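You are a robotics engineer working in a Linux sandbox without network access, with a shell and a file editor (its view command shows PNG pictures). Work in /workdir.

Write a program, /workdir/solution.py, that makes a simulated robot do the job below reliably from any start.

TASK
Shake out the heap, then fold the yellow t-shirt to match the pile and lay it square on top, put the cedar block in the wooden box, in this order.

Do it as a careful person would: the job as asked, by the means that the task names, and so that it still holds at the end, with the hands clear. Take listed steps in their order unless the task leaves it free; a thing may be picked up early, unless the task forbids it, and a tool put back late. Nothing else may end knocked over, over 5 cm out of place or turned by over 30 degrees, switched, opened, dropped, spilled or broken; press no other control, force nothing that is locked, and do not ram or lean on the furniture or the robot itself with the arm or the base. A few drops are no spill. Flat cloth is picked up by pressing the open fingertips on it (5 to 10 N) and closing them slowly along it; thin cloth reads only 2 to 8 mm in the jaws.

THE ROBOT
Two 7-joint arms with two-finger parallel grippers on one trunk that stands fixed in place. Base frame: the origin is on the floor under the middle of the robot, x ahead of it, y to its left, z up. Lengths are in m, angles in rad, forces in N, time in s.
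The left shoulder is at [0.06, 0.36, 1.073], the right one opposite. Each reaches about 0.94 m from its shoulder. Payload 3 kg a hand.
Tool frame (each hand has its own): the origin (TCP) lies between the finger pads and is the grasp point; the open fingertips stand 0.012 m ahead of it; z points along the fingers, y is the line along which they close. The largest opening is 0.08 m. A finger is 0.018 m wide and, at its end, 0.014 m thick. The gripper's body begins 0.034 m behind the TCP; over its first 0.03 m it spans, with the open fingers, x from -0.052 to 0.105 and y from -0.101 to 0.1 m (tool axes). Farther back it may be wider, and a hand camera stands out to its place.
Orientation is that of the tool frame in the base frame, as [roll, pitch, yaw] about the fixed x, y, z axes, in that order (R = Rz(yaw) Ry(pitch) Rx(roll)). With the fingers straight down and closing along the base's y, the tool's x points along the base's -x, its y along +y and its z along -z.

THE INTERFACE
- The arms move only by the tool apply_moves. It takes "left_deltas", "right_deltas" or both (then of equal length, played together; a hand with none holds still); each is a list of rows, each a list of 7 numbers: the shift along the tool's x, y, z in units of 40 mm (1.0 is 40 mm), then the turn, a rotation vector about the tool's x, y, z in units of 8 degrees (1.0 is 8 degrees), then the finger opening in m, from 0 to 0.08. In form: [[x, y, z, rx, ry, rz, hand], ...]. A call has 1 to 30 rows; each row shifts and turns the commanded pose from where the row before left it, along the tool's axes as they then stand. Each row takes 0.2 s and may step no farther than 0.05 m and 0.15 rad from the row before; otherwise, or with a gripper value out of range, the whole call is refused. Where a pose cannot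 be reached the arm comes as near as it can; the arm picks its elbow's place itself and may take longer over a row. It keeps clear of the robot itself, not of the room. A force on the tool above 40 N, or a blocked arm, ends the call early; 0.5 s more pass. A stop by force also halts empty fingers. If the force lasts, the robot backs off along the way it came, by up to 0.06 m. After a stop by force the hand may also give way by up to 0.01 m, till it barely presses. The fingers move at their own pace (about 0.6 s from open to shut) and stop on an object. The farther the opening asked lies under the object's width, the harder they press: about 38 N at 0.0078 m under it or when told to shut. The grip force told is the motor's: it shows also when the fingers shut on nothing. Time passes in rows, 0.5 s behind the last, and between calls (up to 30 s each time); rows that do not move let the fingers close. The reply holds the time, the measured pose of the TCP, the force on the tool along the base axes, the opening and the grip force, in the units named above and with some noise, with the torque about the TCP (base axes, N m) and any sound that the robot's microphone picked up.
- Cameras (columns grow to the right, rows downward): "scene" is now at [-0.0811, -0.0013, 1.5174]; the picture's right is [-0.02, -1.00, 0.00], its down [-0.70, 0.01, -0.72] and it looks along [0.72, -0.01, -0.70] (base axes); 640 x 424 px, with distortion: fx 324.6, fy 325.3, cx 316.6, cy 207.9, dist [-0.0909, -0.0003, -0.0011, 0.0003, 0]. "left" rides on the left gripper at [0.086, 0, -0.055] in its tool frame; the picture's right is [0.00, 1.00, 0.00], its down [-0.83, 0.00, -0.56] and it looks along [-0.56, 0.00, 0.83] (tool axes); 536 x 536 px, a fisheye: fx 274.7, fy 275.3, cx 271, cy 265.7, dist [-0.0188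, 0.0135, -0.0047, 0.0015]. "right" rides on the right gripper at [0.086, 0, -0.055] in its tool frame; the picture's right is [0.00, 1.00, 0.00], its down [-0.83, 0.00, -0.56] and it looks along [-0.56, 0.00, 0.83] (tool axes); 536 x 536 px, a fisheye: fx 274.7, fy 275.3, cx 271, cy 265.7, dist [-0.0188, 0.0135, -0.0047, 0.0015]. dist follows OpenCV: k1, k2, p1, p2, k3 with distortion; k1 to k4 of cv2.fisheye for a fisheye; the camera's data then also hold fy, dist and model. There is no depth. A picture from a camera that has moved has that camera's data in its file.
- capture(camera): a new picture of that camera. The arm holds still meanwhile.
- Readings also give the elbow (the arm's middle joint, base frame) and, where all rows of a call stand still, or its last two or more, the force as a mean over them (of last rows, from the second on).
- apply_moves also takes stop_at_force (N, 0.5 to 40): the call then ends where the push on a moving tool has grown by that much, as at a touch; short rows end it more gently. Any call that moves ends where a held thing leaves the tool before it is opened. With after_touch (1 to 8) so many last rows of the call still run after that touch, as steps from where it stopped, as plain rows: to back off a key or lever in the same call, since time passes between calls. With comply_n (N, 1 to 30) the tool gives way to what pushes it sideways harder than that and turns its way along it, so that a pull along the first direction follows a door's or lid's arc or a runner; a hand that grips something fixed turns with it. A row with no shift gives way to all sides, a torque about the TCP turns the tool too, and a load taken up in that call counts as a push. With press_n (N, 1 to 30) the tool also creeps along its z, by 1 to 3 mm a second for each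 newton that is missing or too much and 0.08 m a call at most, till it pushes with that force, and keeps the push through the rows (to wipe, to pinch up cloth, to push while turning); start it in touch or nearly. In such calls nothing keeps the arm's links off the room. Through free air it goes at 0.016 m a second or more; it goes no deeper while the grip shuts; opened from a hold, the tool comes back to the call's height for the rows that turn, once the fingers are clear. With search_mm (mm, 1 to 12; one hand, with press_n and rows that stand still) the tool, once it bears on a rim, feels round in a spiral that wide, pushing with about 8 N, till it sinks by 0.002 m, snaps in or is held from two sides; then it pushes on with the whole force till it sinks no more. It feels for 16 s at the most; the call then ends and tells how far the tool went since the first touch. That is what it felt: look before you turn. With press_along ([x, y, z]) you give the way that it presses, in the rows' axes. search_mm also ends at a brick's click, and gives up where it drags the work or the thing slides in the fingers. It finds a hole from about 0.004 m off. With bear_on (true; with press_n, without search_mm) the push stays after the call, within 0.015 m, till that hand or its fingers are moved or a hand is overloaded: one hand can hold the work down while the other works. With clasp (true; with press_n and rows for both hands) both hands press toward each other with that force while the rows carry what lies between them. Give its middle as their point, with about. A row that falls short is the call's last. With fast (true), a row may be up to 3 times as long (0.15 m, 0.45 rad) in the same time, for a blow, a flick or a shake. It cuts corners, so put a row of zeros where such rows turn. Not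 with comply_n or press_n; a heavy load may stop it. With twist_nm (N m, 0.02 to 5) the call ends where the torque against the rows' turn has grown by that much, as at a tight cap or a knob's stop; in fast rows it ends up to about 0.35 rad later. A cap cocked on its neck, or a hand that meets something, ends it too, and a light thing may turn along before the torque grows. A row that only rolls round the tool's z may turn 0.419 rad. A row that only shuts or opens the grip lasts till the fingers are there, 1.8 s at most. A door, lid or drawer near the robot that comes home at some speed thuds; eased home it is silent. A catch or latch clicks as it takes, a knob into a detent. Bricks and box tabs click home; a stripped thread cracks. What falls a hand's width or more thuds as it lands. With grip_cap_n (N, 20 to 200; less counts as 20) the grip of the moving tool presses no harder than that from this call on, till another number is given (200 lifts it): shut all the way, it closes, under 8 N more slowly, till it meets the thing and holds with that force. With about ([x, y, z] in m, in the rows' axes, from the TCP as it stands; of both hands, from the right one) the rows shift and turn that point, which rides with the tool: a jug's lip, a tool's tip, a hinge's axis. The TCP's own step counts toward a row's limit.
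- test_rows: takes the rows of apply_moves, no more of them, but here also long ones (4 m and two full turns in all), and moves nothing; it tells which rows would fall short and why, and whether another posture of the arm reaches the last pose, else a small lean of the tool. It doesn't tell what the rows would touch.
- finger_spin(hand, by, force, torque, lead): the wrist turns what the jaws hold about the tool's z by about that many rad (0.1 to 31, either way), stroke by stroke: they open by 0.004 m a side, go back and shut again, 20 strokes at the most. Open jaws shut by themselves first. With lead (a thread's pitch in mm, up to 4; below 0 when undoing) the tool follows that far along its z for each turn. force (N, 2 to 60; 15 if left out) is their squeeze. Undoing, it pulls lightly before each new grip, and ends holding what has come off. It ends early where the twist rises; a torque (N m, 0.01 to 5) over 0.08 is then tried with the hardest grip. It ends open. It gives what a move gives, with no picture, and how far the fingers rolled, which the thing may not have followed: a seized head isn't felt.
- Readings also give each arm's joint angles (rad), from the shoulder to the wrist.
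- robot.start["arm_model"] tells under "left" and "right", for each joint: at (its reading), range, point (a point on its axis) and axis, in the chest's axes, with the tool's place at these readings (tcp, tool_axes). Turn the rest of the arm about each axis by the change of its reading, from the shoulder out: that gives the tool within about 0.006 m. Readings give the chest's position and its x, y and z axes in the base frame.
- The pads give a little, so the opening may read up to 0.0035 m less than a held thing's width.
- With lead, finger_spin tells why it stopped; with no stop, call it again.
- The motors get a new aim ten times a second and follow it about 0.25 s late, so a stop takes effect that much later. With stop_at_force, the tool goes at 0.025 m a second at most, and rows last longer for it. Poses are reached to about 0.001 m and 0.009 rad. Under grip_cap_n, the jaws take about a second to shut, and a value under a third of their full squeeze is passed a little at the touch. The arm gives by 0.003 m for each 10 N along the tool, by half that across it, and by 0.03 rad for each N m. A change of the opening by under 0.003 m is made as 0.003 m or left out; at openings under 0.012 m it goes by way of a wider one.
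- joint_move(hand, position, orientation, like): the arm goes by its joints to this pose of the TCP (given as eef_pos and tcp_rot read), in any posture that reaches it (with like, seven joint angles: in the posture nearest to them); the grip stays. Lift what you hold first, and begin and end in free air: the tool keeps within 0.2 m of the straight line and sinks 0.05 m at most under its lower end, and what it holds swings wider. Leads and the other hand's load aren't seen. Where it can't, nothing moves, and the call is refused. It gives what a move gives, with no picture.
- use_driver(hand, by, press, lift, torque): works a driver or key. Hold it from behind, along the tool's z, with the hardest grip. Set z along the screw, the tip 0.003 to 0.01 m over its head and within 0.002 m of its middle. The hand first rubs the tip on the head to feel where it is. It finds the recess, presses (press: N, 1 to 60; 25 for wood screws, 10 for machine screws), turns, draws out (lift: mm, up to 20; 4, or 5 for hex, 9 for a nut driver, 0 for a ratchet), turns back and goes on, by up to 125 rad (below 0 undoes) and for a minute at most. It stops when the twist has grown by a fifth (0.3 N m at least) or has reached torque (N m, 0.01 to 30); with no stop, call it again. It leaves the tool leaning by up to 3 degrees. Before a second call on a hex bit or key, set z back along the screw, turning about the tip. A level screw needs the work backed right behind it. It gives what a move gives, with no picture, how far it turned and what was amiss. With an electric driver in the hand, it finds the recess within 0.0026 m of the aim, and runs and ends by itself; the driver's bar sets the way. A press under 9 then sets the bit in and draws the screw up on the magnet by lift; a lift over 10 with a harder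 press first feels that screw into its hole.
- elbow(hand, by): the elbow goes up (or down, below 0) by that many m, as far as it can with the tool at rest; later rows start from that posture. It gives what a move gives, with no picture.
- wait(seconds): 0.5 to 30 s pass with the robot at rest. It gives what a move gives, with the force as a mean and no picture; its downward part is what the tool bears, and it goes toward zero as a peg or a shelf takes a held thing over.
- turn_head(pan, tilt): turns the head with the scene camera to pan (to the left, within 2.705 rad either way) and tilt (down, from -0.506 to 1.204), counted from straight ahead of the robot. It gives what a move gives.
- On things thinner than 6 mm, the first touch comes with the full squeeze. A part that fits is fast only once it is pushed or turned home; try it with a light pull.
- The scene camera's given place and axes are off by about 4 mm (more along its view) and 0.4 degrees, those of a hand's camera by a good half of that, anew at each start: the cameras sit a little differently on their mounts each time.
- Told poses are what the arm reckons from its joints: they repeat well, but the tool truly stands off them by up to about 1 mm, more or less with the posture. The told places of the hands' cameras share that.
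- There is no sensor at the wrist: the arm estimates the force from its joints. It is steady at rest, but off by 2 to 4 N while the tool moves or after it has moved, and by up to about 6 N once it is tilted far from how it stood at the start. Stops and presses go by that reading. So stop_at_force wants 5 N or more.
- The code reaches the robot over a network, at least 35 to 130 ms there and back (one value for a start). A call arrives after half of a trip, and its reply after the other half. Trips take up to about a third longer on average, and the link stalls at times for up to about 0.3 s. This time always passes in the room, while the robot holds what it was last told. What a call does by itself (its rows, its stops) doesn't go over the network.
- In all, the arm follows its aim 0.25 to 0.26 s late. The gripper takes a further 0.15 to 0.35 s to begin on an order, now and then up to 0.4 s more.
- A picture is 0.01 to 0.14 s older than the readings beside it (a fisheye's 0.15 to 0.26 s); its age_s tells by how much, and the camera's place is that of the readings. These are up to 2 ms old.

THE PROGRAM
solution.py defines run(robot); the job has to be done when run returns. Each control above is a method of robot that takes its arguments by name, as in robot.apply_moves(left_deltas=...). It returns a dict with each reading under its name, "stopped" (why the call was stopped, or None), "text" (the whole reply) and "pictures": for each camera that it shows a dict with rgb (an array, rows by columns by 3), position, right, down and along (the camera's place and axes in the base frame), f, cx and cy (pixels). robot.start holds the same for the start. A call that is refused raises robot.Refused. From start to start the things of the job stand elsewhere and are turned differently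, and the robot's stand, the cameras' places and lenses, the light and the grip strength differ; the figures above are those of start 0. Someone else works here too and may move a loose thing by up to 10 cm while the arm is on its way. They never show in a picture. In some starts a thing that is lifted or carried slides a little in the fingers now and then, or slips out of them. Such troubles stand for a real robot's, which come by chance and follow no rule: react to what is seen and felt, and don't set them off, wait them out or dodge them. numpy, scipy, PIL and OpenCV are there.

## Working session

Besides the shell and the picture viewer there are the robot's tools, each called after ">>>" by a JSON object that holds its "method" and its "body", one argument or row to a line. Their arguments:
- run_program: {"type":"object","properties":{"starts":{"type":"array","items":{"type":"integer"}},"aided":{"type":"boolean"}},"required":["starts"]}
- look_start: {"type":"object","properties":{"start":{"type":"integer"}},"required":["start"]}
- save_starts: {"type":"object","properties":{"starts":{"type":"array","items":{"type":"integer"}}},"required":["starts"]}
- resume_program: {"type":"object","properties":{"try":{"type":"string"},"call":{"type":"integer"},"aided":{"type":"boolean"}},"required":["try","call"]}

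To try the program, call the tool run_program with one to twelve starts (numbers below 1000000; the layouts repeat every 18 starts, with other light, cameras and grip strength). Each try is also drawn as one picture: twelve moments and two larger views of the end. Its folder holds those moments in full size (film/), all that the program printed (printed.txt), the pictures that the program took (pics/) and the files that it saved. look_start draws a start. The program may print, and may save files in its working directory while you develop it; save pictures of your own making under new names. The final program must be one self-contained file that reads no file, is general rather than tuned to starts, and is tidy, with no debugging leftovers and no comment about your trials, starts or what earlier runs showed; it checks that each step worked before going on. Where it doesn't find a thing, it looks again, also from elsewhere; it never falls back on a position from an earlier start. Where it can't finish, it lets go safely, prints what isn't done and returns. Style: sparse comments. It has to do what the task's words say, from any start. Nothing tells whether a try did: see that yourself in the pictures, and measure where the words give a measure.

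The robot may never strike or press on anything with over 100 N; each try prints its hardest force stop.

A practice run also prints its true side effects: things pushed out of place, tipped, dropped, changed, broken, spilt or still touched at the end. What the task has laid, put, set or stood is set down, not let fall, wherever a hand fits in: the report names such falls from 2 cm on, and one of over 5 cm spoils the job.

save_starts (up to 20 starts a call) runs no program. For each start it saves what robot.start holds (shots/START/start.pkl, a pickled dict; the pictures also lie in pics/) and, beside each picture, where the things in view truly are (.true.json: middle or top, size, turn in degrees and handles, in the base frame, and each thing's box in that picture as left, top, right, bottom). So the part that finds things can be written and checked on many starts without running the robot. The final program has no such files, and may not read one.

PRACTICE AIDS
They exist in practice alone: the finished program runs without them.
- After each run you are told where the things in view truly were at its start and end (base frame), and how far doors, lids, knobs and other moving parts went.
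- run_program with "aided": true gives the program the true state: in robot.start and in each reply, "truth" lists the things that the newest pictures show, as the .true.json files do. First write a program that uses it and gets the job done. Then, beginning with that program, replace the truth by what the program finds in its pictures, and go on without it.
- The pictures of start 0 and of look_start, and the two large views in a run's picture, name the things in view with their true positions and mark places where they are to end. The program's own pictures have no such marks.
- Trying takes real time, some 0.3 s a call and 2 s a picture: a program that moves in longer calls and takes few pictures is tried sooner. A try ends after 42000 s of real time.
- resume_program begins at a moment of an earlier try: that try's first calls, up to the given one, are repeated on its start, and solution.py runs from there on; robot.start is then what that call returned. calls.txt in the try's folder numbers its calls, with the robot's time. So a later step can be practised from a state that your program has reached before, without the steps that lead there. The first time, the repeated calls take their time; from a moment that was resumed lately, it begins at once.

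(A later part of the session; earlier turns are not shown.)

```bash
cd /workdir; ls; ls dev; cat dev/base.py; cat dev/sight.py
```

```text
__pycache__
dev
pics
runs
shots
solution.py
start0
base.py
colors.py
common.py
dbg.py
e1.py
e2.py
e3.py
ex.py
ik.py
lay.py
mk.sh
mock.py
mock2.py
mock3.py
mont.py
p1.py
p2.py
p3.py
p4.py
p5.py
sight.py
t_mask.py
top.py
from collections import namedtuple

import cv2
import numpy as np
from scipy import ndimage, optimize
from scipy.spatial.transform import Rotation

HANDS = ("left", "right")
SIDE = {"left": 1, "right": -1}
OTHER = {"left": "right", "right": "left"}
SHOULDER = {"left": np.array([0.06, 0.36, 1.073]), "right": np.array([0.06, -0.36, 1.073])}
DOWN = np.diag([-1.0, 1.0, -1.0])
UP = np.array([0.0, 0.0, 1.0])


def vec(*a):
    return np.array(a, float)


def unit(v):
    return np.asarray(v, float) / max(np.linalg.norm(v), 1e-9)


def heading(v):
    return float(np.degrees(np.arctan2(v[1], v[0])))


def toward(degrees):
    return vec(np.cos(np.radians(degrees)), np.sin(np.radians(degrees)))


def wrap(degrees):
    return (degrees + 180.0) % 360.0 - 180.0


def tool(yaw, lean):
    """Fingers down and turned by yaw, then tipped toward lean (x, y), by its length in degrees."""
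    tip = Rotation.from_rotvec(np.radians(vec(lean[1], -lean[0], 0.0)))
    return (tip * Rotation.from_euler("z", yaw, degrees=True)).as_matrix() @ DOWN


def stretch(hand, point, lean):
    """Distance from the shoulder to the wrist."""
    z, d = tool(0.0, lean)[:, 2], point - SHOULDER[hand]
    return np.hypot(d @ z - 0.207, np.linalg.norm(d - (d @ z) * z) - 0.088)


def within_reach(hand, point, lean):
    """Tips the fingers outward as far as needed, and failing that draws the point in."""
    out = unit((point - SHOULDER[hand])[:2])
    options = [lean + out * extra for extra in np.arange(0.0, max(70.0 - lean @ out, 1.0), 0.5)]
    for option in options:
        if stretch(hand, point, option) <= 0.70:
            return point, option
    best = min(options, key=lambda option: stretch(hand, point, option))
    return point - vec(1, 0, 0) * 1.3 * max(stretch(hand, point, best) - 0.708, 0.0), best


def wrist_room(hand, point, yaw):
    """Degrees left to the nearer stop of the last joint."""
    turn = SIDE[hand] * (yaw - heading(point - SHOULDER[hand]))
    return min(turn + 208.0, 118.0 - turn)


Pose = namedtuple("Pose", "at yaw lean jaw", defaults=(None,) * 4)


class View:
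    """A picture with its camera."""

    def __init__(self, picture):
        self.rgb = np.ascontiguousarray(picture["rgb"], np.uint8)
        self.pos = np.array(picture["position"], float)
        self.axes = np.array([picture[k] for k in ("right", "down", "along")], float)
        self.f = vec(picture["f"], picture.get("fy", picture["f"]))
        self.c = vec(picture["cx"], picture["cy"])
        self.dist = np.array(picture.get("dist", [0] * 5), float)
        self.fisheye = picture.get("model") == "fisheye"

    def project(self, points):
        q = (np.asarray(points, float) - self.pos) @ self.axes.T
        x, y, z, d = q[..., 0], q[..., 1], q[..., 2], self.dist
        if self.fisheye:
            r = np.hypot(x, y) + 1e-12
            t = np.arctan2(r, z)
            s = t * (1 + d[0] * t**2 + d[1] * t**4 + d[2] * t**6 + d[3] * t**8) / r
            u, v, seen = x * s, y * s, t < 1.25
        else:
            x, y = x / np.maximum(z, 1e-6), y / np.maximum(z, 1e-6)
            r2 = np.minimum(x * x + y * y, 9.0)
            s = 1 + d[0] * r2 + d[1] * r2**2 + d[4] * r2**3
            u = x * s + 2 * d[2] * x * y + d[3] * (r2 + 2 * x * x)
            v = y * s + d[2] * (r2 + 2 * y * y) + 2 * d[3] * x * y
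            seen = r2 < 2.6
        return np.where(seen[..., None], np.stack([u, v], -1) * self.f + self.c, -1e4)

    def rays(self, pixels):
        pixels = np.asarray(pixels, float)
        p = (pixels.reshape(-1, 1, 2) - self.c) / self.f
        if self.fisheye:
            n = cv2.fisheye.undistortPoints(p, np.eye(3), self.dist[:4])
        else:
            n = cv2.undistortPointsIter(p, np.eye(3), self.dist, None, None, (3, 30, 1e-9))
        d = np.concatenate([n[:, 0], np.ones((len(n), 1))], 1) @ self.axes
        return (d / np.linalg.norm(d, axis=1, keepdims=True)).reshape(pixels.shape[:-1] + (3,))

    def on_plane(self, pixels, level, normal=UP):
        d = self.rays(pixels)
        return self.pos + d * ((level - self.pos @ normal) / (d @ normal))[..., None]

    def sample(self, points, image=None):
        px = self.project(points).astype(np.float32)
        return cv2.remap(self.rgb if image is None else image, px[..., 0], px[..., 1], cv2.INTER_LINEAR)


class Arms:
    """Moves in the base frame on top of the robot's row interface."""

    def __init__(self, robot):
        self.robot = robot
        self.state = dict(robot.start)
        self.aim = {h: self.measured(h, 0.08 if self.width(h) > 0.07 else 0.0) for h in HANDS}

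    def pos(self, hand):
        return np.array(self.state[hand + "_eef_pos"], float)

    def axes(self, hand):
        return Rotation.from_euler("xyz", self.state[hand + "_tcp_rot"]).as_matrix()

    def width(self, hand):
        return self.state[hand + "_gripper_width"]

    def force(self, hand):
        return np.array(self.state[hand + "_wrist_force"], float)

    def measured(self, hand, jaw):
        axes = self.axes(hand)
        lean = unit(axes[:2, 2]) * np.degrees(np.arccos(np.clip(-axes[2, 2], -1, 1)))
        middle = heading(self.pos(hand) - SHOULDER[hand]) - 45.0 * SIDE[hand]
        yaw = heading((tool(0.0, lean) @ DOWN).T @ -axes[:, 0])
        return Pose(self.pos(hand), middle + wrap(yaw - middle), lean, jaw)

    def call(self, name, **args):
        self.state = {**self.state, **getattr(self.robot, name)(**args)}
        return self.state

    def look(self, camera):
        return View(self.call("capture", camera=camera)["pictures"][camera])

    def plan(self, legs, step, turn):
        hands = [h for h in HANDS if any(h in leg for leg in legs)]
        now = {h: self.aim[h]._replace(at=self.pos(h)) for h in hands}
        path = []
        for leg in legs:
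            goal = {h: Pose(*(a if b is None else b for a, b in zip(now[h], leg.get(h, Pose())))) for h in hands}
            count = max([leg.get("rows", 1)] + [np.linalg.norm(goal[h].at - now[h].at) / leg.get("step", step) for h in hands]
                        + [np.hypot(goal[h].yaw - now[h].yaw, np.linalg.norm(goal[h].lean - now[h].lean)) / turn for h in hands])
            count = int(np.ceil(count - 1e-6))
            for k in range(1, count + 1):
                path.append({h: Pose(*(a + (b - a) * k / count for a, b in zip(now[h][:3], goal[h][:3])), goal[h].jaw)
                             for h in hands})
            now = goal
        return path

    def rows(self, path, longest, widest):
        """Rows for each hand, and for each row the index of the pose that it heads for."""
        now = {h: (self.pos(h), self.axes(h)) for h in path[0]}
        rows, index = {h: [] for h in now}, []
        for i, poses in enumerate(path):
            moves = {}
            for h, pose in poses.items():
                at, lean = within_reach(h, pose.at, pose.lean)
                moves[h] = at - now[h][0], Rotation.from_matrix(now[h][1].T @ tool(pose.yaw, lean)).as_rotvec()
            parts = int(np.ceil(max(max(np.linalg.norm(s) / longest, np.linalg.norm(t) / widest) for s, t in moves.values())))
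            parts = max(parts, 1)
            for _ in range(parts):
                index.append(i)
                for h, (shift, turn) in moves.items():
                    at, axes = now[h]
                    row = (*(axes.T @ shift / parts / 0.04), *(np.degrees(turn) / parts / 8), poses[h].jaw)
                    rows[h].append([float(v) for v in row])
                    now[h] = at + shift / parts, axes @ Rotation.from_rotvec(turn / parts).as_matrix()
        return rows, index

    def go(self, *legs, step=0.045, **options):
        """Straight legs, each {hand: Pose}, where None keeps a value. Returns why the move stopped, if it did."""
        scale = 3 if options.get("fast") else 1
        path = self.plan(legs, step, 7.5 * scale)
        for _ in range(8):
            rows, index = self.rows(path, 0.0495 * scale, 0.148 * scale)
            count = int(np.ceil(len(index) / np.ceil(len(index) / 30)))
            last = index[count - 1]
            self.call("apply_moves", **{h + "_deltas": r[:count] for h, r in rows.items()}, **options)
            if self.state["stopped"]:
                self.aim.update({h: self.measured(h, pose.jaw) for h, pose in path[last].items()})
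                return self.state["stopped"]
            off = [max(np.linalg.norm(within_reach(h, p.at, p.lean)[0] - self.pos(h)) for h, p in poses.items())
                   for poses in path[:last + 1]]
            if off[last] > 0.02 and "press_n" not in options:
                last = int(np.argmin(off))
            elif count < len(index) and index[count] == last:
                last -= 1
            if last >= 0:
                self.aim.update(path[last])
            path = path[last + 1:]
            if not path:
                return None
        return "out of reach"


def tint(rgb):
    """Log colour ratios: green to red and blue to green."""
    log = np.log(cv2.GaussianBlur(rgb.astype(np.float32), (0, 0), 0.8) + 4.0)
    return np.dstack([log[..., 1] - log[..., 0], log[..., 2] - log[..., 1]])


class Plan:
    """A picture seen from straight above, on a level plane."""

    def __init__(self, view, xs, ys, z, cell=0.002):
        self.cell, self.origin = cell, vec(xs[0], ys[0])
        self.xy = np.stack(np.meshgrid(np.arange(*xs, cell), np.arange(*ys, cell), indexing="ij"), -1)
        points = np.dstack([self.xy, np.full(self.xy.shape[:2], z)])
        self.rgb = view.sample(points)
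        self.tint = view.sample(points, tint(view.rgb))

    def at(self, image, points):
        index = (np.asarray(points, float) - self.origin) / self.cell
        return ndimage.map_coordinates(image.astype(np.float32), np.moveaxis(index, -1, 0), order=1)


def largest(mask):
    labels, count = ndimage.label(mask)
    return labels == 1 + np.argmax(np.bincount(labels.ravel())[1:]) if count else mask


def yellow(tints, wood):
    a, b = np.moveaxis(tints - wood, -1, 0)
    return ndimage.binary_opening(b + 0.3 * np.minimum(a, 0.0) < -0.23, iterations=1)
```

```bash
cd /workdir; cat dev/common.py; cat dev/p1.py; cat dev/p2.py
```

```text
TZ = 0.73
NO = vec(0, 0)


def pinch(A, grips, press=7, tag="pinch", z=TZ):
    A.go({h: g._replace(at=vec(*g.at[:2], z + 0.08)) for h, g in grips.items()},
         {**{h: Pose(vec(*g.at[:2], z + 0.019)) for h, g in grips.items()}, "step": 0.035})
    say(A, tag + "-down")
    A.go({**{h: Pose() for h in grips}, "rows": 3}, {h: Pose(jaw=0.0) for h in grips}, press_n=press)
    say(A, tag + "-shut"); print(A.state["text"][:600])


def shake(A, hands, n=2, amp=0.1):
    low = {h: Pose(A.pos(h) - amp * UP) for h in hands}
    high = {h: Pose(A.pos(h)) for h in hands}
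    A.go(*[low, low, high, high] * n, step=0.14, fast=True)
    say(A, "shake")


def air_take(A, hand, p):
    yaw = -75.0 * SIDE[hand]
    way = vec(*toward(yaw), 0)
    A.go({hand: Pose(p - 0.14 * way, yaw, 60 * toward(yaw), 0.08)}, {hand: Pose(p + 0.005 * way), "step": 0.04})
    A.go({hand: Pose(jaw=0.0)})
    say(A, "air-shut")


def pair(x, y, z, half, yaws=(None, None), lean=None, jaw=None, rise=0.0, ahead=0.0):
    return {"left": Pose(vec(x, y + half, z), yaws[0], lean, jaw), "right": Pose(vec(x + ahead, y - half, z + rise), yaws[1], lean, jaw)}


def survey(A, tag, edge, yc, height=0.35):
    A.go({h: Pose(A.pos(h) + vec(-0.01, 0, 0.07)) for h in HANDS},
         {"left": Pose(vec(edge + 0.12, yc, TZ + height), 0.0, NO, 0.08), "right": Pose(vec(edge - 0.05, yc - 0.38, 1.05), 45.0, NO, 0.08)},
         step=0.09, fast=True)
    return shot(A, tag, ("left", "scene"))



def outline(A, tag, edge, yc, cam="left", z=0.738):
    v = A.look(cam)
    cv2.imwrite("v_%s_%s.png" % (tag, cam), v.rgb[:, :, ::-1])
    import json
    json.dump({k: (np.asarray(x).tolist() if k != "model" else x) for k, x in A.state["pictures"][cam].items() if k != "rgb"}, open("v_%s_%s.json" % (tag, cam), "w"))
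    P = Plan(v, (edge - 0.05, edge + 0.45), (yc - 0.3, yc + 0.3), z)
    t = P.tint[35:, 40:-40].reshape(-1, 2)[P.rgb[35:, 40:-40].reshape(-1, 3).min(1) > 30]
    wood = np.median(t[t[:, 1] > np.percentile(t[:, 1], 65)], 0)
    m = ndimage.binary_fill_holes(largest(yellow(P.tint, wood)))
    pts = P.xy[m]
    print("  outline", tag, "x", pts[:, 0].min().round(3), pts[:, 0].max().round(3), "y", pts[:, 1].min().round(3), pts[:, 1].max().round(3), "area", round(m.sum() * 4e-6, 4))
    return pts

TZ = 0.73
NO = vec(0, 0)


def pinch(A, grips, press=7, tag="pinch", z=TZ):
    A.go({h: g._replace(at=vec(*g.at[:2], z + 0.08)) for h, g in grips.items()},
         {**{h: Pose(vec(*g.at[:2], z + 0.019)) for h, g in grips.items()}, "step": 0.035})
    say(A, tag + "-down")
    A.go({**{h: Pose() for h in grips}, "rows": 3}, {h: Pose(jaw=0.0) for h in grips}, press_n=press)
    say(A, tag + "-shut")


def shake(A, hands, n=2, amp=0.1):
    low = {h: Pose(A.pos(h) - amp * UP) for h in hands}
    high = {h: Pose(A.pos(h)) for h in hands}
    A.go(*[low, low, high, high] * n, step=0.14, fast=True)
    say(A, "shake")


def air_take(A, hand, p):
    yaw = -75.0 * SIDE[hand]
    way = vec(*toward(yaw), 0)
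    A.go({hand: Pose(p - 0.14 * way, yaw, 60 * toward(yaw), 0.08)}, {hand: Pose(p + 0.005 * way), "step": 0.04})
    A.go({hand: Pose(jaw=0.0)})
    say(A, "air-shut")


def pair(x, y, z, half, yaws=(None, None), lean=None, jaw=None, rise=0.0, ahead=0.0):
    return {"left": Pose(vec(x, y + half, z), yaws[0], lean, jaw), "right": Pose(vec(x + ahead, y - half, z + rise), yaws[1], lean, jaw)}


def survey(A, tag, edge, yc, height=0.35):
    A.go({h: Pose(A.pos(h) + vec(-0.01, 0, 0.07)) for h in HANDS},
         {"left": Pose(vec(edge + 0.12, yc, TZ + height), 0.0, NO, 0.08), "right": Pose(vec(edge - 0.05, yc - 0.38, 1.05), 45.0, NO, 0.08)},
         step=0.09, fast=True)
    return shot(A, tag, ("left", "scene"))


def frame(t):
    oc, neck = np.array(t["own_corners"])[:, :2], np.array(t["neck"])[:2]
    near, far = (oc[0], oc[1]) if oc[0][0] < oc[1][0] else (oc[1], oc[0])
    along = unit(neck - (near + far) / 2)
    across = vec(-along[1], along[0]) * np.sign(-along[1])
    a, b = neck - (oc[0] + oc[1]) / 2, oc[0] - oc[1]
    print("  frame hem", np.linalg.norm(near - far).round(3), "len", np.linalg.norm(a).round(3), "head", round(heading(along)), "faceup", a[0] * b[1] - a[1] * b[0] > 0)
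    return near, far, neck, along, across, a[0] * b[1] - a[1] * b[0] > 0


def open_up(A, n, top):
    t = A.tt = truth(A)
    c, oc = vec(*t["centre"]), np.array(t["own_corners"])
    A.call("turn_head", pan=0.0, tilt=0.65)
    A.go({"right": Pose(vec(0.36, -0.33, 1.0), 70.0, 30 * toward(70)), "left": Pose(vec(c[0] - 0.05, c[1], 1.0), 0.0, NO)}, step=0.09, fast=True)
    shot(A, "0heap", ("left",))
    holder, taker = "left", "right"
    if top:
        A.go({"left": Pose(vec(c[0], c[1], 0.815), jaw=0.05)}, {"left": Pose(jaw=0.0)})
    else:
        held = 2 if oc[2][0] < oc[3][0] else 3
        d = unit((c - oc[held]) * vec(1, 1, 0))
        pinch(A, {"left": Pose(oc[held] + 0.018 * d, wrap(heading(d) - 90 + 45) - 45, NO, 0.05)})
    for k in range(2 if top else 1):
        s = SIDE[holder]
        A.go({holder: Pose(A.pos(holder) + (0.35 if k == 0 else 0.02) * UP)},
             {holder: Pose(vec(0.42, 0.06 * s, 1.42), -75.0 * s, NO), taker: Pose(vec(0.36, -0.33 * s, 1.0), 70.0 * s, 30 * toward(70 * s), 0.08)}, step=0.09, fast=True)
        shake(A, [holder])
        A.call("wait", seconds=0.5)
        t = shot(A, "1hang%d" % k, ("scene", taker))
        oc = np.array(t["own_corners"])
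        j = 2 + int(np.argmin(oc[2:, 2]))
        p = oc[j] + 0.025 * unit(A.pos(holder) - oc[j])
        span = np.linalg.norm(p - A.pos(holder))
        air_take(A, taker, p)
        if top and k == 0:
            A.go({holder: Pose(vec(0.42, 0.2, 1.25)), taker: Pose(vec(0.42, -0.05, 1.25), 75.0, NO)}, {holder: Pose(jaw=0.08), "rows": 4},
                 {holder: Pose(vec(0.40, 0.33, 1.27))})
            holder, taker = taker, holder
    return span, holder


def spread(A, span, holder, edge, yc):
    s = SIDE[holder]
    A.go(pair(edge - 0.10, yc * 0.7, 1.2 + 0.12 * s, 0.35 * span, (-85.0, 85.0), NO, rise=-0.24 * s), pair(edge - 0.10, yc, 1.15, 0.49 * span, (-90.0, 90.0), NO))
    say(A, "spread")
    shot(A, "2spread")
    h = 0.49 * span
    A.go(pair(edge - 0.08, yc, TZ + 0.26, h), pair(edge + 0.08, yc, TZ + 0.24, h), pair(edge + 0.235, yc, TZ + 0.14, h))
    say(A, "ss-laid")


def toward_lay(A, edge, y, half, rise, depth, near):
    far = min(near + depth, 0.93)
    slack = near + depth - far
    A.go(pair(far - slack - 0.02, y, TZ + depth + 0.04, half, rise=rise))
    shot(A, "5out")
    legs = [pair(far - slack, y, TZ + depth + 0.015, half, rise=rise)]
    if slack > 0.0:
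        legs.append(pair(far, y, TZ + depth - slack + 0.01, half, rise=rise))
    legs += [pair(near + 0.01, y, TZ + 0.04, half, rise=rise), pair(near, y, TZ + 0.025, half, ahead=-rise)]
    A.go(*legs)
    say(A, "side-laid")


def side_hold_x(A, edge, yc):
    A.go({"left": Pose(A.pos("left") + vec(0.02, -0.02, -0.07))}, {"left": Pose(jaw=0.05), "rows": 3},
         {"left": Pose(A.pos("left") + vec(-0.05, 0, 0.08))},
         {"left": Pose(vec(edge + 0.05, yc - 0.04, 1.0), 0.0, NO, 0.08), "right": Pose(vec(edge + 0.17, yc - 0.33, TZ + 0.18))})
    t = shot(A, "3ss", ("left", "scene"))
    hem = np.array(t["own_corners"][:2])
    hem = hem[np.argmin(hem[:, 1])]
    pinch(A, {"left": Pose(hem + vec(0.018, 0.012, 0), 0.0, NO, 0.045)})
    half, rise = 0.155, 0.06
    y = yc + 0.195 - half
    A.go({"left": Pose(A.pos("left") + vec(0.0, 0.02, 0.12)), "right": Pose(A.pos("right") + vec(-0.05, 0.03, 0.1))},
         pair(edge + 0.02, y - 0.05, 1.22, half - 0.01, (-90.0, 90.0), NO, rise=rise), pair(edge, y, 1.27, half, rise=rise), step=0.07, fast=True)
    shot(A, "4side")
    shake(A, HANDS, amp=0.08)
    shot(A, "4sideshaken")
    toward_lay(A, edge, y, half, rise, 0.40, max(edge + 0.01, 0.55) if edge < 0.6 else edge - 0.02)


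def side_hold_y(A, edge, yc):
    A.go({h: Pose(A.pos(h) + vec(0.03, 0, -0.08)) for h in HANDS}, {**{h: Pose(jaw=0.05) for h in HANDS}, "rows": 3})
    t = survey(A, "3ss", edge, yc)
    hem = np.array(t["own_corners"][:2])
    hem = hem[np.argsort(-hem[:, 1])]
    pinch(A, {"left": Pose(hem[0] + vec(0.012, -0.018, 0), -90.0, NO, 0.045), "right": Pose(hem[1] + vec(0.012, 0.018, 0), 90.0, NO, 0.045)})
    half = np.linalg.norm(A.pos("left") - A.pos("right")) / 2
    y = yc - 0.03
    A.go(pair(edge + 0.08, yc, 1.0, half), pair(edge - 0.08, y, 1.2, half), step=0.07, fast=True)
    shot(A, "3hh")
    A.go(pair(edge - 0.08, y, TZ + 0.36, half), pair(edge + 0.08, y, TZ + 0.34, half), pair(edge + 0.25, y, TZ + 0.22, half))
    A.go({"right": Pose(A.pos("right") + vec(0.04, 0.02, -0.12))}, {"right": Pose(jaw=0.05), "rows": 3},
         {"right": Pose(A.pos("right") + vec(-0.05, 0, 0.05))},
         {"right": Pose(vec(edge + 0.03, y - 0.02, 1.0), 0.0, NO, 0.08), "left": Pose(vec(edge + 0.2, y + 0.3, TZ + 0.24))})
    t = shot(A, "3hhlaid", ("right", "scene"))
    neck = np.array(t["neck"])
    pinch(A, {"right": Pose(neck + vec(0.035, 0.125, 0), 0.0, NO, 0.045)})
    half = 0.18
    y = yc + 0.195 - half
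    A.go({"right": Pose(A.pos("right") + vec(0.0, -0.02, 0.15)), "left": Pose(A.pos("left") + vec(-0.05, -0.03, 0.1))},
         pair(edge + 0.02, y + 0.02, 1.22, half - 0.01, (-90.0, 90.0), NO, rise=-0.02), pair(edge, y, 1.27, half, rise=-0.02), step=0.07, fast=True)
    shot(A, "4side")
    shake(A, HANDS, amp=0.08)
    shot(A, "4sideshaken")
    toward_lay(A, edge, y, half, -0.02, 0.40, max(edge + 0.01, 0.55) if edge < 0.6 else edge - 0.02)


def release(A, hands=HANDS, jaw=0.03):
    A.go({**{h: Pose(jaw=jaw) for h in hands}, "rows": 3})


def flip(A, edge, yc, t):
    near, far, neck, along, across, up = frame(t)
    pinch(A, {"left": Pose(near + 0.015 * along + 0.015 * across, -90.0, 28 * toward(90), 0.045),
              "right": Pose(neck - 0.042 * along - 0.13 * across, 90.0, 12 * toward(-90), 0.045)})
    half = np.linalg.norm(A.pos("left") - A.pos("right")) / 2
    y = yc + 0.195 - half
    A.go(pair(edge + 0.1, y, 1.0, half, lean=NO), pair(edge - 0.08, y, 1.2, half), step=0.07, fast=True)
    shot(A, "6fliphang")
    end = min(edge + 0.32, 0.9)
    A.go(pair(edge - 0.08, y, TZ + 0.28, half), pair(edge + 0.06, y, TZ + 0.27, half), pair(end, y, TZ + 0.035 + edge + 0.32 - end, half))
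    say(A, "flipped")
    release(A)
    return survey(A, "6flipped", edge, yc)


def japanese(A, edge, yc, t, press, jaw):
    near, far, neck, along, across, up = frame(t)
    mid = far - 0.158 * unit(far - near)
    pinch(A, {"left": Pose(mid + 0.014 * along - 0.09 * across, 90.0 + wrap(heading(along) + 90), NO, jaw),
              "right": Pose(neck - 0.026 * along - 0.09 * across, 90.0 + wrap(heading(along) + 90), 12 * toward(-90), jaw)}, press)
    half = np.linalg.norm(A.pos("left") - A.pos("right")) / 2
    y, x = yc + 0.195 - half, edge + 0.045
    A.go(pair(edge + 0.16, y, TZ + 0.2, half, (90.0, 90.0), NO), pair(x + 0.02, y, TZ + 0.40, half))
    shot(A, "7jhang")
    A.go(pair(x + 0.01, y, TZ + 0.355, half), pair(x + 0.185, y, TZ + 0.19, half), step=0.035)
    shot(A, "7jturn")
    A.go(pair(x, y, TZ + 0.024, half, lean=vec(15, 0)), step=0.035)
    release(A, jaw=0.025)


def valley(A, edge, yc):
    l, r = A.pos("left"), A.pos("right")
    shot(A, "6flat")
    a, b = 0.055, r[0] - l[0]
    legs = []
    for k in (0.25, 0.5, 0.75, 1.0):
        c, s = (1 - np.cos(np.pi * k)), np.sin(np.pi * k)
        legs.append({"left": Pose(l + vec(a * c, 0, 0.8 * a * s + 0.005 * k)), "right": Pose(r + vec((a - b + 0.005) * c, 0, 0.8 * (a - b) * s + 0.005 * k))})
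    A.go(*legs, step=0.035)
    release(A)
    t = survey(A, "6valley", edge, yc)
    near, far, neck, along, across, up = frame(t)
    along = vec(0, -1)
    across = vec(1, 0)
    hem = vec(l[0] + a + 0.005, near[1])
    pinch(A, {"left": Pose(hem + 0.014 * along + 0.012 * across, 90.0, NO, 0.045),
              "right": Pose(vec(r[0] + a - b + 0.017, neck[1] + 0.028), 90.0, 12 * toward(-90), 0.045)})
    half = np.linalg.norm(A.pos("left") - A.pos("right")) / 2
    y, x = yc + 0.195 - half, edge + 0.045
    A.go(pair(edge + 0.16, y, TZ + 0.2, half, (90.0, 90.0), NO), pair(x + 0.16, y, TZ + 0.40, half))
    shot(A, "7jhang")
    A.go(pair(x + 0.175, y, TZ + 0.35, half), pair(x, y, TZ + 0.185, half), step=0.035)
    shot(A, "7jturn")
    A.go(pair(x + 0.18, y, TZ + 0.026, half), step=0.035)
    release(A, jaw=0.025)


def place(A, pile, hang=0.2):
    c, way = np.array(pile["centre"]), vec(*toward(pile["yaw"] + 90), 0)
    top = vec(c[0], c[1], 0.777)
    yaw = pile["yaw"] + 180.0
    A.go({"right": Pose(vec(*A.pos("right")[:2], 1.03)), "left": Pose(vec(0.5, 0.4, 1.1), 0.0, NO, 0.08)},
         {"right": Pose(top + 0.125 * way + (hang + 0.05) * UP, yaw, NO)})
    shot(A, "9over", ("scene", "right"))
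    A.go({"right": Pose(top + 0.115 * way + (hang + 0.01) * UP)}, {"right": Pose(top - 0.09 * way + 0.032 * UP, lean=20 * way[:2])}, step=0.03)
    say(A, "placed")
    release(A, ["right"])
    A.go({"right": Pose(A.pos("right") + vec(-0.03, 0, 0.06))}, {"right": Pose(top + vec(-0.04, 0, 0.25), 0.0, NO, 0.08)})
    shot(A, "9placed", ("right", "scene"))
    print(truth(A))


def cross(A, edge, yc, t, two):
    neck = np.array(t["neck"])
    hem_y = np.mean(np.array(t["own_corners"])[:2, 1])
    y, x = (neck[1] + hem_y) / 2, edge + 0.045 + 0.09
    if not two:
        A.go({"left": Pose(vec(0.5, 0.4, 1.1))}, step=0.09, fast=True)
        pinch(A, {"right": Pose(vec(x, y), 0.0, vec(15, 0), 0.06)}, 9)
        A.go({"right": Pose(A.pos("right") + 0.1 * UP)})
        shot(A, "8lift", ("scene", "right"))
        return
    grips = {"left": Pose(vec(x + 0.072, y), -180.0, vec(10 if x < 0.75 else 22, 0), 0.05), "right": Pose(vec(x - 0.072, y), 0.0, vec(36, 0), 0.05)}
    A.go({"left": grips["left"]._replace(at=vec(x + 0.09, y + 0.03, TZ + 0.15))}, step=0.09, fast=True)
    pinch(A, grips, 9)
    A.go({h: Pose(A.pos(h) + 0.24 * UP) for h in HANDS})
    shot(A, "8lift", ("scene",))
    half = 0.074
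    y = yc - 0.06
    A.go({"left": Pose(vec(x + 0.07 + 0.052, y + 0.052, TZ + 0.26), -135.0, vec(20, -10)), "right": Pose(vec(x + 0.07 - 0.052, y - 0.052, TZ + 0.26), 45.0, vec(25, 15))},
         {"left": Pose(vec(x + 0.11, y + half, TZ + 0.25), -90.0, vec(15, -15)), "right": Pose(vec(x + 0.11, y - half, TZ + 0.25), 90.0, vec(15, 15))})
    shot(A, "8turned", ("scene",))
    A.go(pair(x + 0.10, y, TZ + 0.21, half), pair(x - 0.10, y, TZ + 0.03, half), step=0.03)
    release(A)
    t = survey(A, "8package", edge, y, 0.28)
    A.go({"left": Pose(vec(0.5, 0.4, 1.1))}, step=0.09, fast=True)
    pinch(A, {"right": Pose(vec(x - 0.095, y), 90.0, NO, 0.06)}, 7, z=TZ + 0.005)
    A.go({"right": Pose(A.pos("right") + vec(0.08, 0, 0.12))})


ROUTES = {3: ("Z", 0, 1), 4: ("Z", 0, 0), 8: ("Z", 0, 1), 9: ("F", 0, 1), 7: ("F", 0, 0), 13: ("F", 0, 1),
          14: ("Y", 0, 1), 15: ("Y", 0, 0), 16: ("Y", 0, 1), 0: ("X", 1, 1), 6: ("X", 1, 0), 1: ("F", 0, 1)}


def run(robot):
    A = Arms(robot)
    n = start_no()
    route, top, two = ROUTES[n]
    edge, yc = layout(n)
    print("route", route, top, two, edge, yc)
    pile = truth(A, "folded green t-shirt")
    span, holder = open_up(A, n, top)
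    spread(A, span, holder, edge, yc)
    (side_hold_y if route == "Y" else side_hold_x)(A, edge, yc)
    if route == "Z":
        valley(A, edge, yc)
    else:
        release(A)
        t = survey(A, "6side", edge, yc)
        if not frame(t)[-1]:
            t = flip(A, edge, yc, t)
        japanese(A, edge, yc, t, 7 if n % 2 else 10, 0.045 if n % 2 else 0.06)
    t = survey(A, "7strip", edge, yc)
    cross(A, edge, yc, t, two)
    place(A, pile)


def release(A, hands=HANDS, jaw=0.03):
    A.go({**{h: Pose(jaw=jaw) for h in hands}, "rows": 3})


def halve(A, edge, y):
    half = np.linalg.norm(A.pos("left") - A.pos("right")) / 2 + 0.004
    far = min(edge + 0.42, 0.93)
    A.go(pair(far - 0.02, y, TZ + 0.47, half), step=0.08, fast=True)
    A.go(pair(far, y, TZ + 0.45, half), pair(far - 0.43, y, TZ + 0.035, half))
    shot(A, "4open")
    x = edge + 0.045
    A.go(pair(x - 0.185, y, TZ + 0.035, half))
    shot(A, "4near")
    A.go(pair(x - 0.14, y, TZ + 0.09, half), pair(x - 0.03, y, TZ + 0.175, half), pair(x + 0.04, y, TZ + 0.165, half), pair(x + 0.18, y, TZ + 0.03, half), step=0.04)
    release(A)
    say(A, "halved")


def turn_page(A, hand, pts, y0, across):
    s = SIDE[hand]
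    x0 = np.percentile(pts[:, 0], 1)
    x = x0 + 0.10
    band = pts[abs(pts[:, 0] - x) < 0.015]
    out = np.max(s * (band[:, 1] - y0))
    u = out - 0.012
    print("page", hand, "x0", x0, "out", out)
    if across:
        pinch(A, {hand: Pose(vec(x, y0 + s * u), 0.0, NO, 0.04)})
    else:
        pinch(A, {hand: Pose(vec(x, y0 + s * u), 90.0, NO if s > 0 else 12 * toward(-90), 0.035)})
    w = 0.092
    r = u - w
    A.go(*[{hand: Pose(vec(x, y0 + s * (w + r * np.cos(a)), TZ + 0.02 + 0.012 * a / np.pi + 0.85 * r * np.sin(a)), lean=NO)} for a in np.linspace(0, np.pi, 7)[1:]], step=0.03)
    shot(A, "5page" + hand)
    release(A, [hand], 0.025)


def over(A, edge, y, height=0.28):
    A.go({h: Pose(A.pos(h) + 0.07 * UP) for h in HANDS if A.pos(h)[2] < 0.9},
         {"left": Pose(vec(edge + 0.1, y, TZ + height), 0.0, NO, 0.08), "right": Pose(vec(edge + 0.03, y - 0.33, 0.95), 60.0, NO, 0.08)}, step=0.09, fast=True)


def place(A, pile, turn, hang=0.2):
    c, way = np.array(pile["centre"]), vec(*toward(pile["yaw"] + 90), 0)
    top = vec(c[0], c[1], 0.777)
    A.go({"right": Pose(A.pos("right") + vec(0.02, 0, 0.05))}, {"right": Pose(vec(A.pos("right")[0] + 0.1, A.pos("right")[1], TZ + 0.24))})
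    shot(A, "8lift", ("scene", "right"))
    A.go({"right": Pose(A.pos("right") + vec(0.02, -0.05, 0.07), A.aim["right"].yaw + 30)},
         {"right": Pose(top + 0.125 * way + (hang + 0.05) * UP, A.aim["right"].yaw + turn + pile["yaw"] + 90, NO)})
    shot(A, "9over", ("scene",))
    A.go({"right": Pose(top + 0.115 * way + (hang + 0.01) * UP)}, {"right": Pose(top - 0.09 * way + 0.032 * UP, lean=20 * way[:2])}, step=0.03)
    say(A, "placed")
    release(A, ["right"])
    A.go({"right": Pose(A.pos("right") + vec(-0.03, 0, 0.06))}, {"right": Pose(top + vec(-0.04, 0, 0.25), 0.0, NO, 0.08)}, step=0.09, fast=True)
    shot(A, "9placed", ("right", "scene"))
    print(truth(A))


def run(robot):
    A = Arms(robot)
    edge, yc = layout(start_no())
    pile = dict(centre=[0.732, -0.227, 0.766], yaw=-86.0)
    y0 = yc - 0.02
    halve(A, edge, y0)
    over(A, edge, y0)
    shot(A, "5half")
    pts = outline(A, "5half", edge, yc)
    near = pts[pts[:, 0] < pts[:, 0].min() + 0.02]
    turn_page(A, "left", pts, y0, False)
    over(A, edge, y0)
    pts = outline(A, "6one", edge, yc)
    A.go({"left": Pose(vec(0.55, 0.42, 1.05))}, step=0.09, fast=True)
    turn_page(A, "right", pts, y0, False)
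    over(A, edge, y0)
    pts = outline(A, "7two", edge, yc)
    shot(A, "7two")
    x0 = np.percentile(pts[:, 0], 1)
    y = np.mean(np.percentile(pts[pts[:, 0] < x0 + 0.06][:, 1], [2, 98]))
    A.go({"left": Pose(vec(0.55, 0.42, 1.05)), "right": Pose(vec(edge + 0.03, y - 0.1, 0.9), -68.0)}, step=0.09, fast=True)
    pinch(A, {"right": Pose(vec(x0 + 0.01, y), -68.0, NO, 0.06)}, z=TZ + 0.006)
    place(A, pile, 180.0)
```

```bash
cd /workdir; cat dev/p3.py; cat dev/p4.py; cat dev/p5.py; cat dev/lay.py; cat dev/dbg.py; cat dev/mk.sh
```

```text
def release(A, hands=HANDS, jaw=0.03):
    A.go({**{h: Pose(jaw=jaw) for h in hands}, "rows": 3})


def over(A, edge, y, height=0.28):
    A.go({h: Pose(A.pos(h) + 0.07 * UP) for h in HANDS if A.pos(h)[2] < 0.9},
         {"left": Pose(vec(edge + 0.1, y, TZ + height), 0.0, NO, 0.08), "right": Pose(vec(edge + 0.03, y - 0.33, 0.95), 45.0, NO, 0.08)}, step=0.09, fast=True)


def flaps(A, pts, y0):
    x = np.percentile(pts[:, 0], 1) + 0.10
    band = pts[abs(pts[:, 0] - x) < 0.015]
    u = {h: np.max(SIDE[h] * (band[:, 1] - y0)) - 0.012 for h in HANDS}
    pinch(A, {h: Pose(vec(x, y0 + SIDE[h] * u[h]), 90.0, NO if h == "left" else 12 * toward(-90), 0.03) for h in HANDS})
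    for h in HANDS:
        s, end = SIDE[h], 0.245 - u[h]
        tip = 0.0 if h == "left" else 45.0
        legs = [(u[h] - 0.01, 0.04, 0.2), (0.15, 0.068, 0.4), (0.115, 0.076, 0.6), (0.085, 0.066, 0.8), (end, 0.04, 1.0)]
        A.go(*[{h: Pose(vec(x, y0 + s * a, TZ + z), lean=vec(0, s * tip * k))} for a, z, k in legs], step=0.035)
        release(A, [h], 0.02)
        if tip:
            A.go({h: Pose(A.pos(h) + vec(0, -s * 0.03, 0.02))})
        if h == "left":
            A.go({h: Pose(A.pos(h) + 0.06 * UP)}, {h: Pose(vec(x - 0.05, y0 + 0.22, 1.0), 30.0)}, step=0.09, fast=True)


def run(robot):
    A = Arms(robot)
    edge, yc = layout(start_no())
    pile = dict(centre=[0.732, -0.227, 0.766], yaw=-86.0)
    y0 = 0.112
    half, y, x = np.linalg.norm(A.pos("left") - A.pos("right")) / 2, (A.pos("left") + A.pos("right"))[1] / 2, edge + 0.045
    A.go(pair(x - 0.145, y, TZ + 0.09, half), pair(x - 0.045, y, TZ + 0.165, half), pair(x + 0.025, y, TZ + 0.155, half), pair(x + 0.155, y, TZ + 0.028, half), step=0.04)
    release(A)
    over(A, edge, y0)
    pts = outline(A, "5half", edge, yc)
    flaps(A, pts, y0)
    over(A, edge, y0)
    pts = outline(A, "7two", edge, yc)
    shot(A, "7two")
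    x0 = np.percentile(pts[:, 0], 1)
    y = np.mean(np.percentile(pts[pts[:, 0] < x0 + 0.06][:, 1], [2, 98]))
    A.go({"left": Pose(vec(0.62, 0.42, 0.95), -90.0, 60 * toward(-90)), "right": Pose(vec(edge + 0.03, y - 0.1, 0.9), -68.0)}, step=0.09, fast=True)
    pinch(A, {"right": Pose(vec(x0 + 0.012, y), -86.0, vec(8, 0), 0.05)}, z=TZ + 0.004)
    P = A.pos("right")
    A.go({"right": Pose(P + vec(0.015, 0, 0.05))}, {"right": Pose(P + vec(0.07, 0, 0.14), lean=NO)}, {"right": Pose(P + vec(0.17, 0, 0.22))})
    shot(A, "8lift", ("scene", "left"))
    c, way = np.array(pile["centre"]), vec(*toward(pile["yaw"] + 90), 0)
    top = vec(c[0], c[1], 0.777)
    A.go({"right": Pose(P + vec(0.17, -0.05, 0.30), -40.0)},
         {"right": Pose(top + 0.115 * way + 0.26 * UP, -86.0 + 180 + pile["yaw"] + 90, NO), "left": Pose(vec(0.70, 0.15, 0.98))})
    shot(A, "9over", ("scene", "left"))
    A.go({"right": Pose(top + 0.10 * way + 0.228 * UP)}, {"right": Pose(top + 0.0 * way + 0.16 * UP, lean=15 * way[:2])}, step=0.03)
    shot(A, "9mid", ("left",))
    A.go({"right": Pose(top - 0.07 * way + 0.085 * UP, lean=30 * way[:2])}, {"right": Pose(top - 0.10 * way + 0.03 * UP, lean=42 * way[:2])}, step=0.03)
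    shot(A, "9down", ("left",))
    release(A, ["right"])
    A.go({"right": Pose(A.pos("right") + vec(-0.04, 0, 0.04))}, {"right": Pose(top + vec(-0.04, 0, 0.25), 0.0, NO, 0.08), "left": Pose(vec(0.6, 0.3, 1.0))}, step=0.09, fast=True)
    shot(A, "9placed", ("right", "scene"))
    print(truth(A))


def release(A, hands=HANDS, jaw=0.03):
    A.go({**{h: Pose(jaw=jaw) for h in hands}, "rows": 3})


def run(robot):
    A = Arms(robot)
    edge, yc = layout(start_no())
    pile = dict(centre=[0.732, -0.227, 0.766], yaw=-86.0)
    x, y = 0.69, 0.02
    A.go({"left": Pose(vec(0.56, 0.38, 0.93), -70.0, 62 * toward(-70)), "right": Pose(vec(x - 0.05, y - 0.1, 0.9), 0.0)}, step=0.09, fast=True)
    pinch(A, {"right": Pose(vec(x, y + 0.012), 0.0, vec(0, 14), 0.048)}, 9, z=TZ + 0.006)
    P = A.pos("right")
    c, way = np.array(pile["centre"]), vec(*toward(pile["yaw"] + 180), 0)
    top = vec(c[0], c[1], 0.777)
    hinge = top - 0.105 * way
    A.go({"right": Pose(P + vec(0, 0.0, 0.05))}, {"right": Pose(P + vec(0.01, -0.04, 0.10))},
         {"right": Pose(top + 0.0 * way + 0.10 * UP, pile["yaw"] + 90), "left": Pose(vec(0.54, 0.2, 0.97), -60.0, 62 * toward(-60))})
    shot(A, "8part", ("left",))
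    A.go({"right": Pose(hinge - 0.135 * way + 0.12 * UP), "left": Pose(vec(0.52, 0.05, 0.99), -55.0, 62 * toward(-55))})
    shot(A, "8lift", ("scene", "left"))
    A.go({"right": Pose(hinge - 0.08 * way + 0.16 * UP)}, {"right": Pose(hinge + 0.0 * way + 0.178 * UP, lean=NO)}, step=0.04)
    shot(A, "9over", ("scene", "left"))
    A.go({"right": Pose(hinge + 0.08 * way + 0.16 * UP, lean=-10 * way[:2]), "left": Pose(vec(0.50, 0.18, 0.99))}, {"right": Pose(hinge + 0.14 * way + 0.115 * UP, lean=-22 * way[:2])}, step=0.04)
    shot(A, "9mid", ("left",))
    A.go({"right": Pose(hinge + 0.18 * way + 0.035 * UP, lean=-38 * way[:2])}, step=0.03)
    shot(A, "9down", ("left",))
    release(A, ["right"], 0.035)
    A.go({"right": Pose(A.pos("right") + 0.04 * way + 0.04 * UP)}, {"right": Pose(top + vec(-0.04, 0, 0.25), 0.0, NO, 0.08), "left": Pose(vec(0.55, 0.3, 1.0))}, step=0.09, fast=True)
    shot(A, "9placed", ("right", "scene"))
    print(truth(A))
    A.go({"right": Pose(top + 0.07 * UP)})
    A.go({"right": Pose(top + 0.035 * UP)}, step=0.02)
    A.go({"right": Pose(top + 0.015 * UP)}, stop_at_force=5)
    say(A, "pressed")
    A.go({"right": Pose(A.pos("right") + vec(-0.025, 0, 0.0), 12.0)}, step=0.012)
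    say(A, "slid")
    A.go({"right": Pose(top + vec(-0.025, 0, 0.1))}, {"right": Pose(top + vec(-0.04, 0, 0.25), 0.0, NO, 0.08)}, step=0.09, fast=True)
    shot(A, "9slid", ("right",))
    print(truth(A), truth(A, "folded green t-shirt"))
TZ = 0.73
NO = vec(0, 0)


def run(robot):
    A = Arms(robot)
    A.go({"left": Pose(vec(0.62, 0.22, 1.12), 0.0, NO, 0.08), "right": Pose(vec(0.62, -0.30, 1.12), 0.0, NO, 0.08)}, step=0.09, fast=True)
    T = {}
    for c in ("left", "right", "scene"):
        shot(A, "0over", (c,))
        for name in ("yellow t-shirt", "folded green t-shirt", "cedar block", "wooden box", "folded blue t-shirt"):
            if truth(A, name):
                T[name] = truth(A, name)
    print(T)
    h, p, b = [vec(*T[k]["centre"]) for k in ("yellow t-shirt", "folded green t-shirt", "cedar block")]
    for i, d in enumerate((0.06, -0.06)):
        A.go({"left": Pose(vec(h[0] + 0.07, h[1] + d, TZ + 0.25)), "right": Pose(vec(p[0] + 0.07, p[1] - 0.03 + d, TZ + 0.28))}, step=0.09, fast=True)
        A.call("wait", seconds=0.5)
        shot(A, "1close%d" % i, ("left", "right"))
    A.go({"left": Pose(vec(0.55, 0.3, 1.05)), "right": Pose(vec(b[0], b[1], TZ + 0.14), truth(A, "cedar block")["yaw"] + 90 if truth(A, "cedar block") else 0.0)}, step=0.09, fast=True)
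    A.call("wait", seconds=0.5)
    shot(A, "2block", ("right",))
    print(truth(A, "cedar block"))
    say(A, "end")
DX = {1: 0.1, 2: 0.05, 5: 0.05, 12: 0.05}
DY = {0: 0, 12: 0, 5: -0.05, 16: -0.05, 6: -0.15, 11: -0.15, 10: -0.2}


def layout(n):
    return 0.54 + DX.get(n % 18, 0.0), 0.18 + DY.get(n % 18, -0.1)

import time, builtins
T0 = time.time()


def print(*a, **k):
    with open("log.txt", "a") as f:
        builtins.print(*a, file=f)


def say(arms, tag=""):
    s = arms.state
    print(tag, "real=%.0f" % (time.time() - T0), "t=%.1f" % s["time_s"], *["%s p=%s w=%.4f F=%s" % (h[0], np.round(arms.pos(h), 3).tolist(), arms.width(h), np.round(arms.force(h), 1).tolist()) for h in HANDS], "stop=", s["stopped"], flush=True)


def truth(arms, name="yellow t-shirt"):
    for t in arms.state.get("truth", {}).get("things", []) if isinstance(arms.state.get("truth"), dict) else arms.state.get("truth", []):
        if t["name"] == name and "centre" in t:
            return t


def start_no():
    import os, re
    return int(re.search(r"start(\d+)", os.getcwd()).group(1))


def shot(arms, tag, cams=("scene",)):
    for c in cams:
        v = arms.look(c)
        cv2.imwrite("v_%s_%s.png" % (tag, c), v.rgb[:, :, ::-1])
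        import json
        json.dump({k: (np.asarray(x).tolist() if k != "model" else x) for k, x in arms.state["pictures"][c].items() if k != "rgb"}, open("v_%s_%s.json" % (tag, c), "w"))
        t = truth(arms)
        if t:
            arms.tt = t
    t = getattr(arms, "tt", None)
    if t:
        print("  #", tag, {k: t[k] for k in ("own_corners", "neck", "lies_open", "top_z") if k in t}, flush=True)
    return t


def run_no():
    import os
    return int(os.path.basename(os.getcwd()).split("_")[0])
#!/bin/bash
cd /workdir; cat dev/base.py dev/dbg.py "$@" > solution.py; python3 -m py_compile solution.py
```

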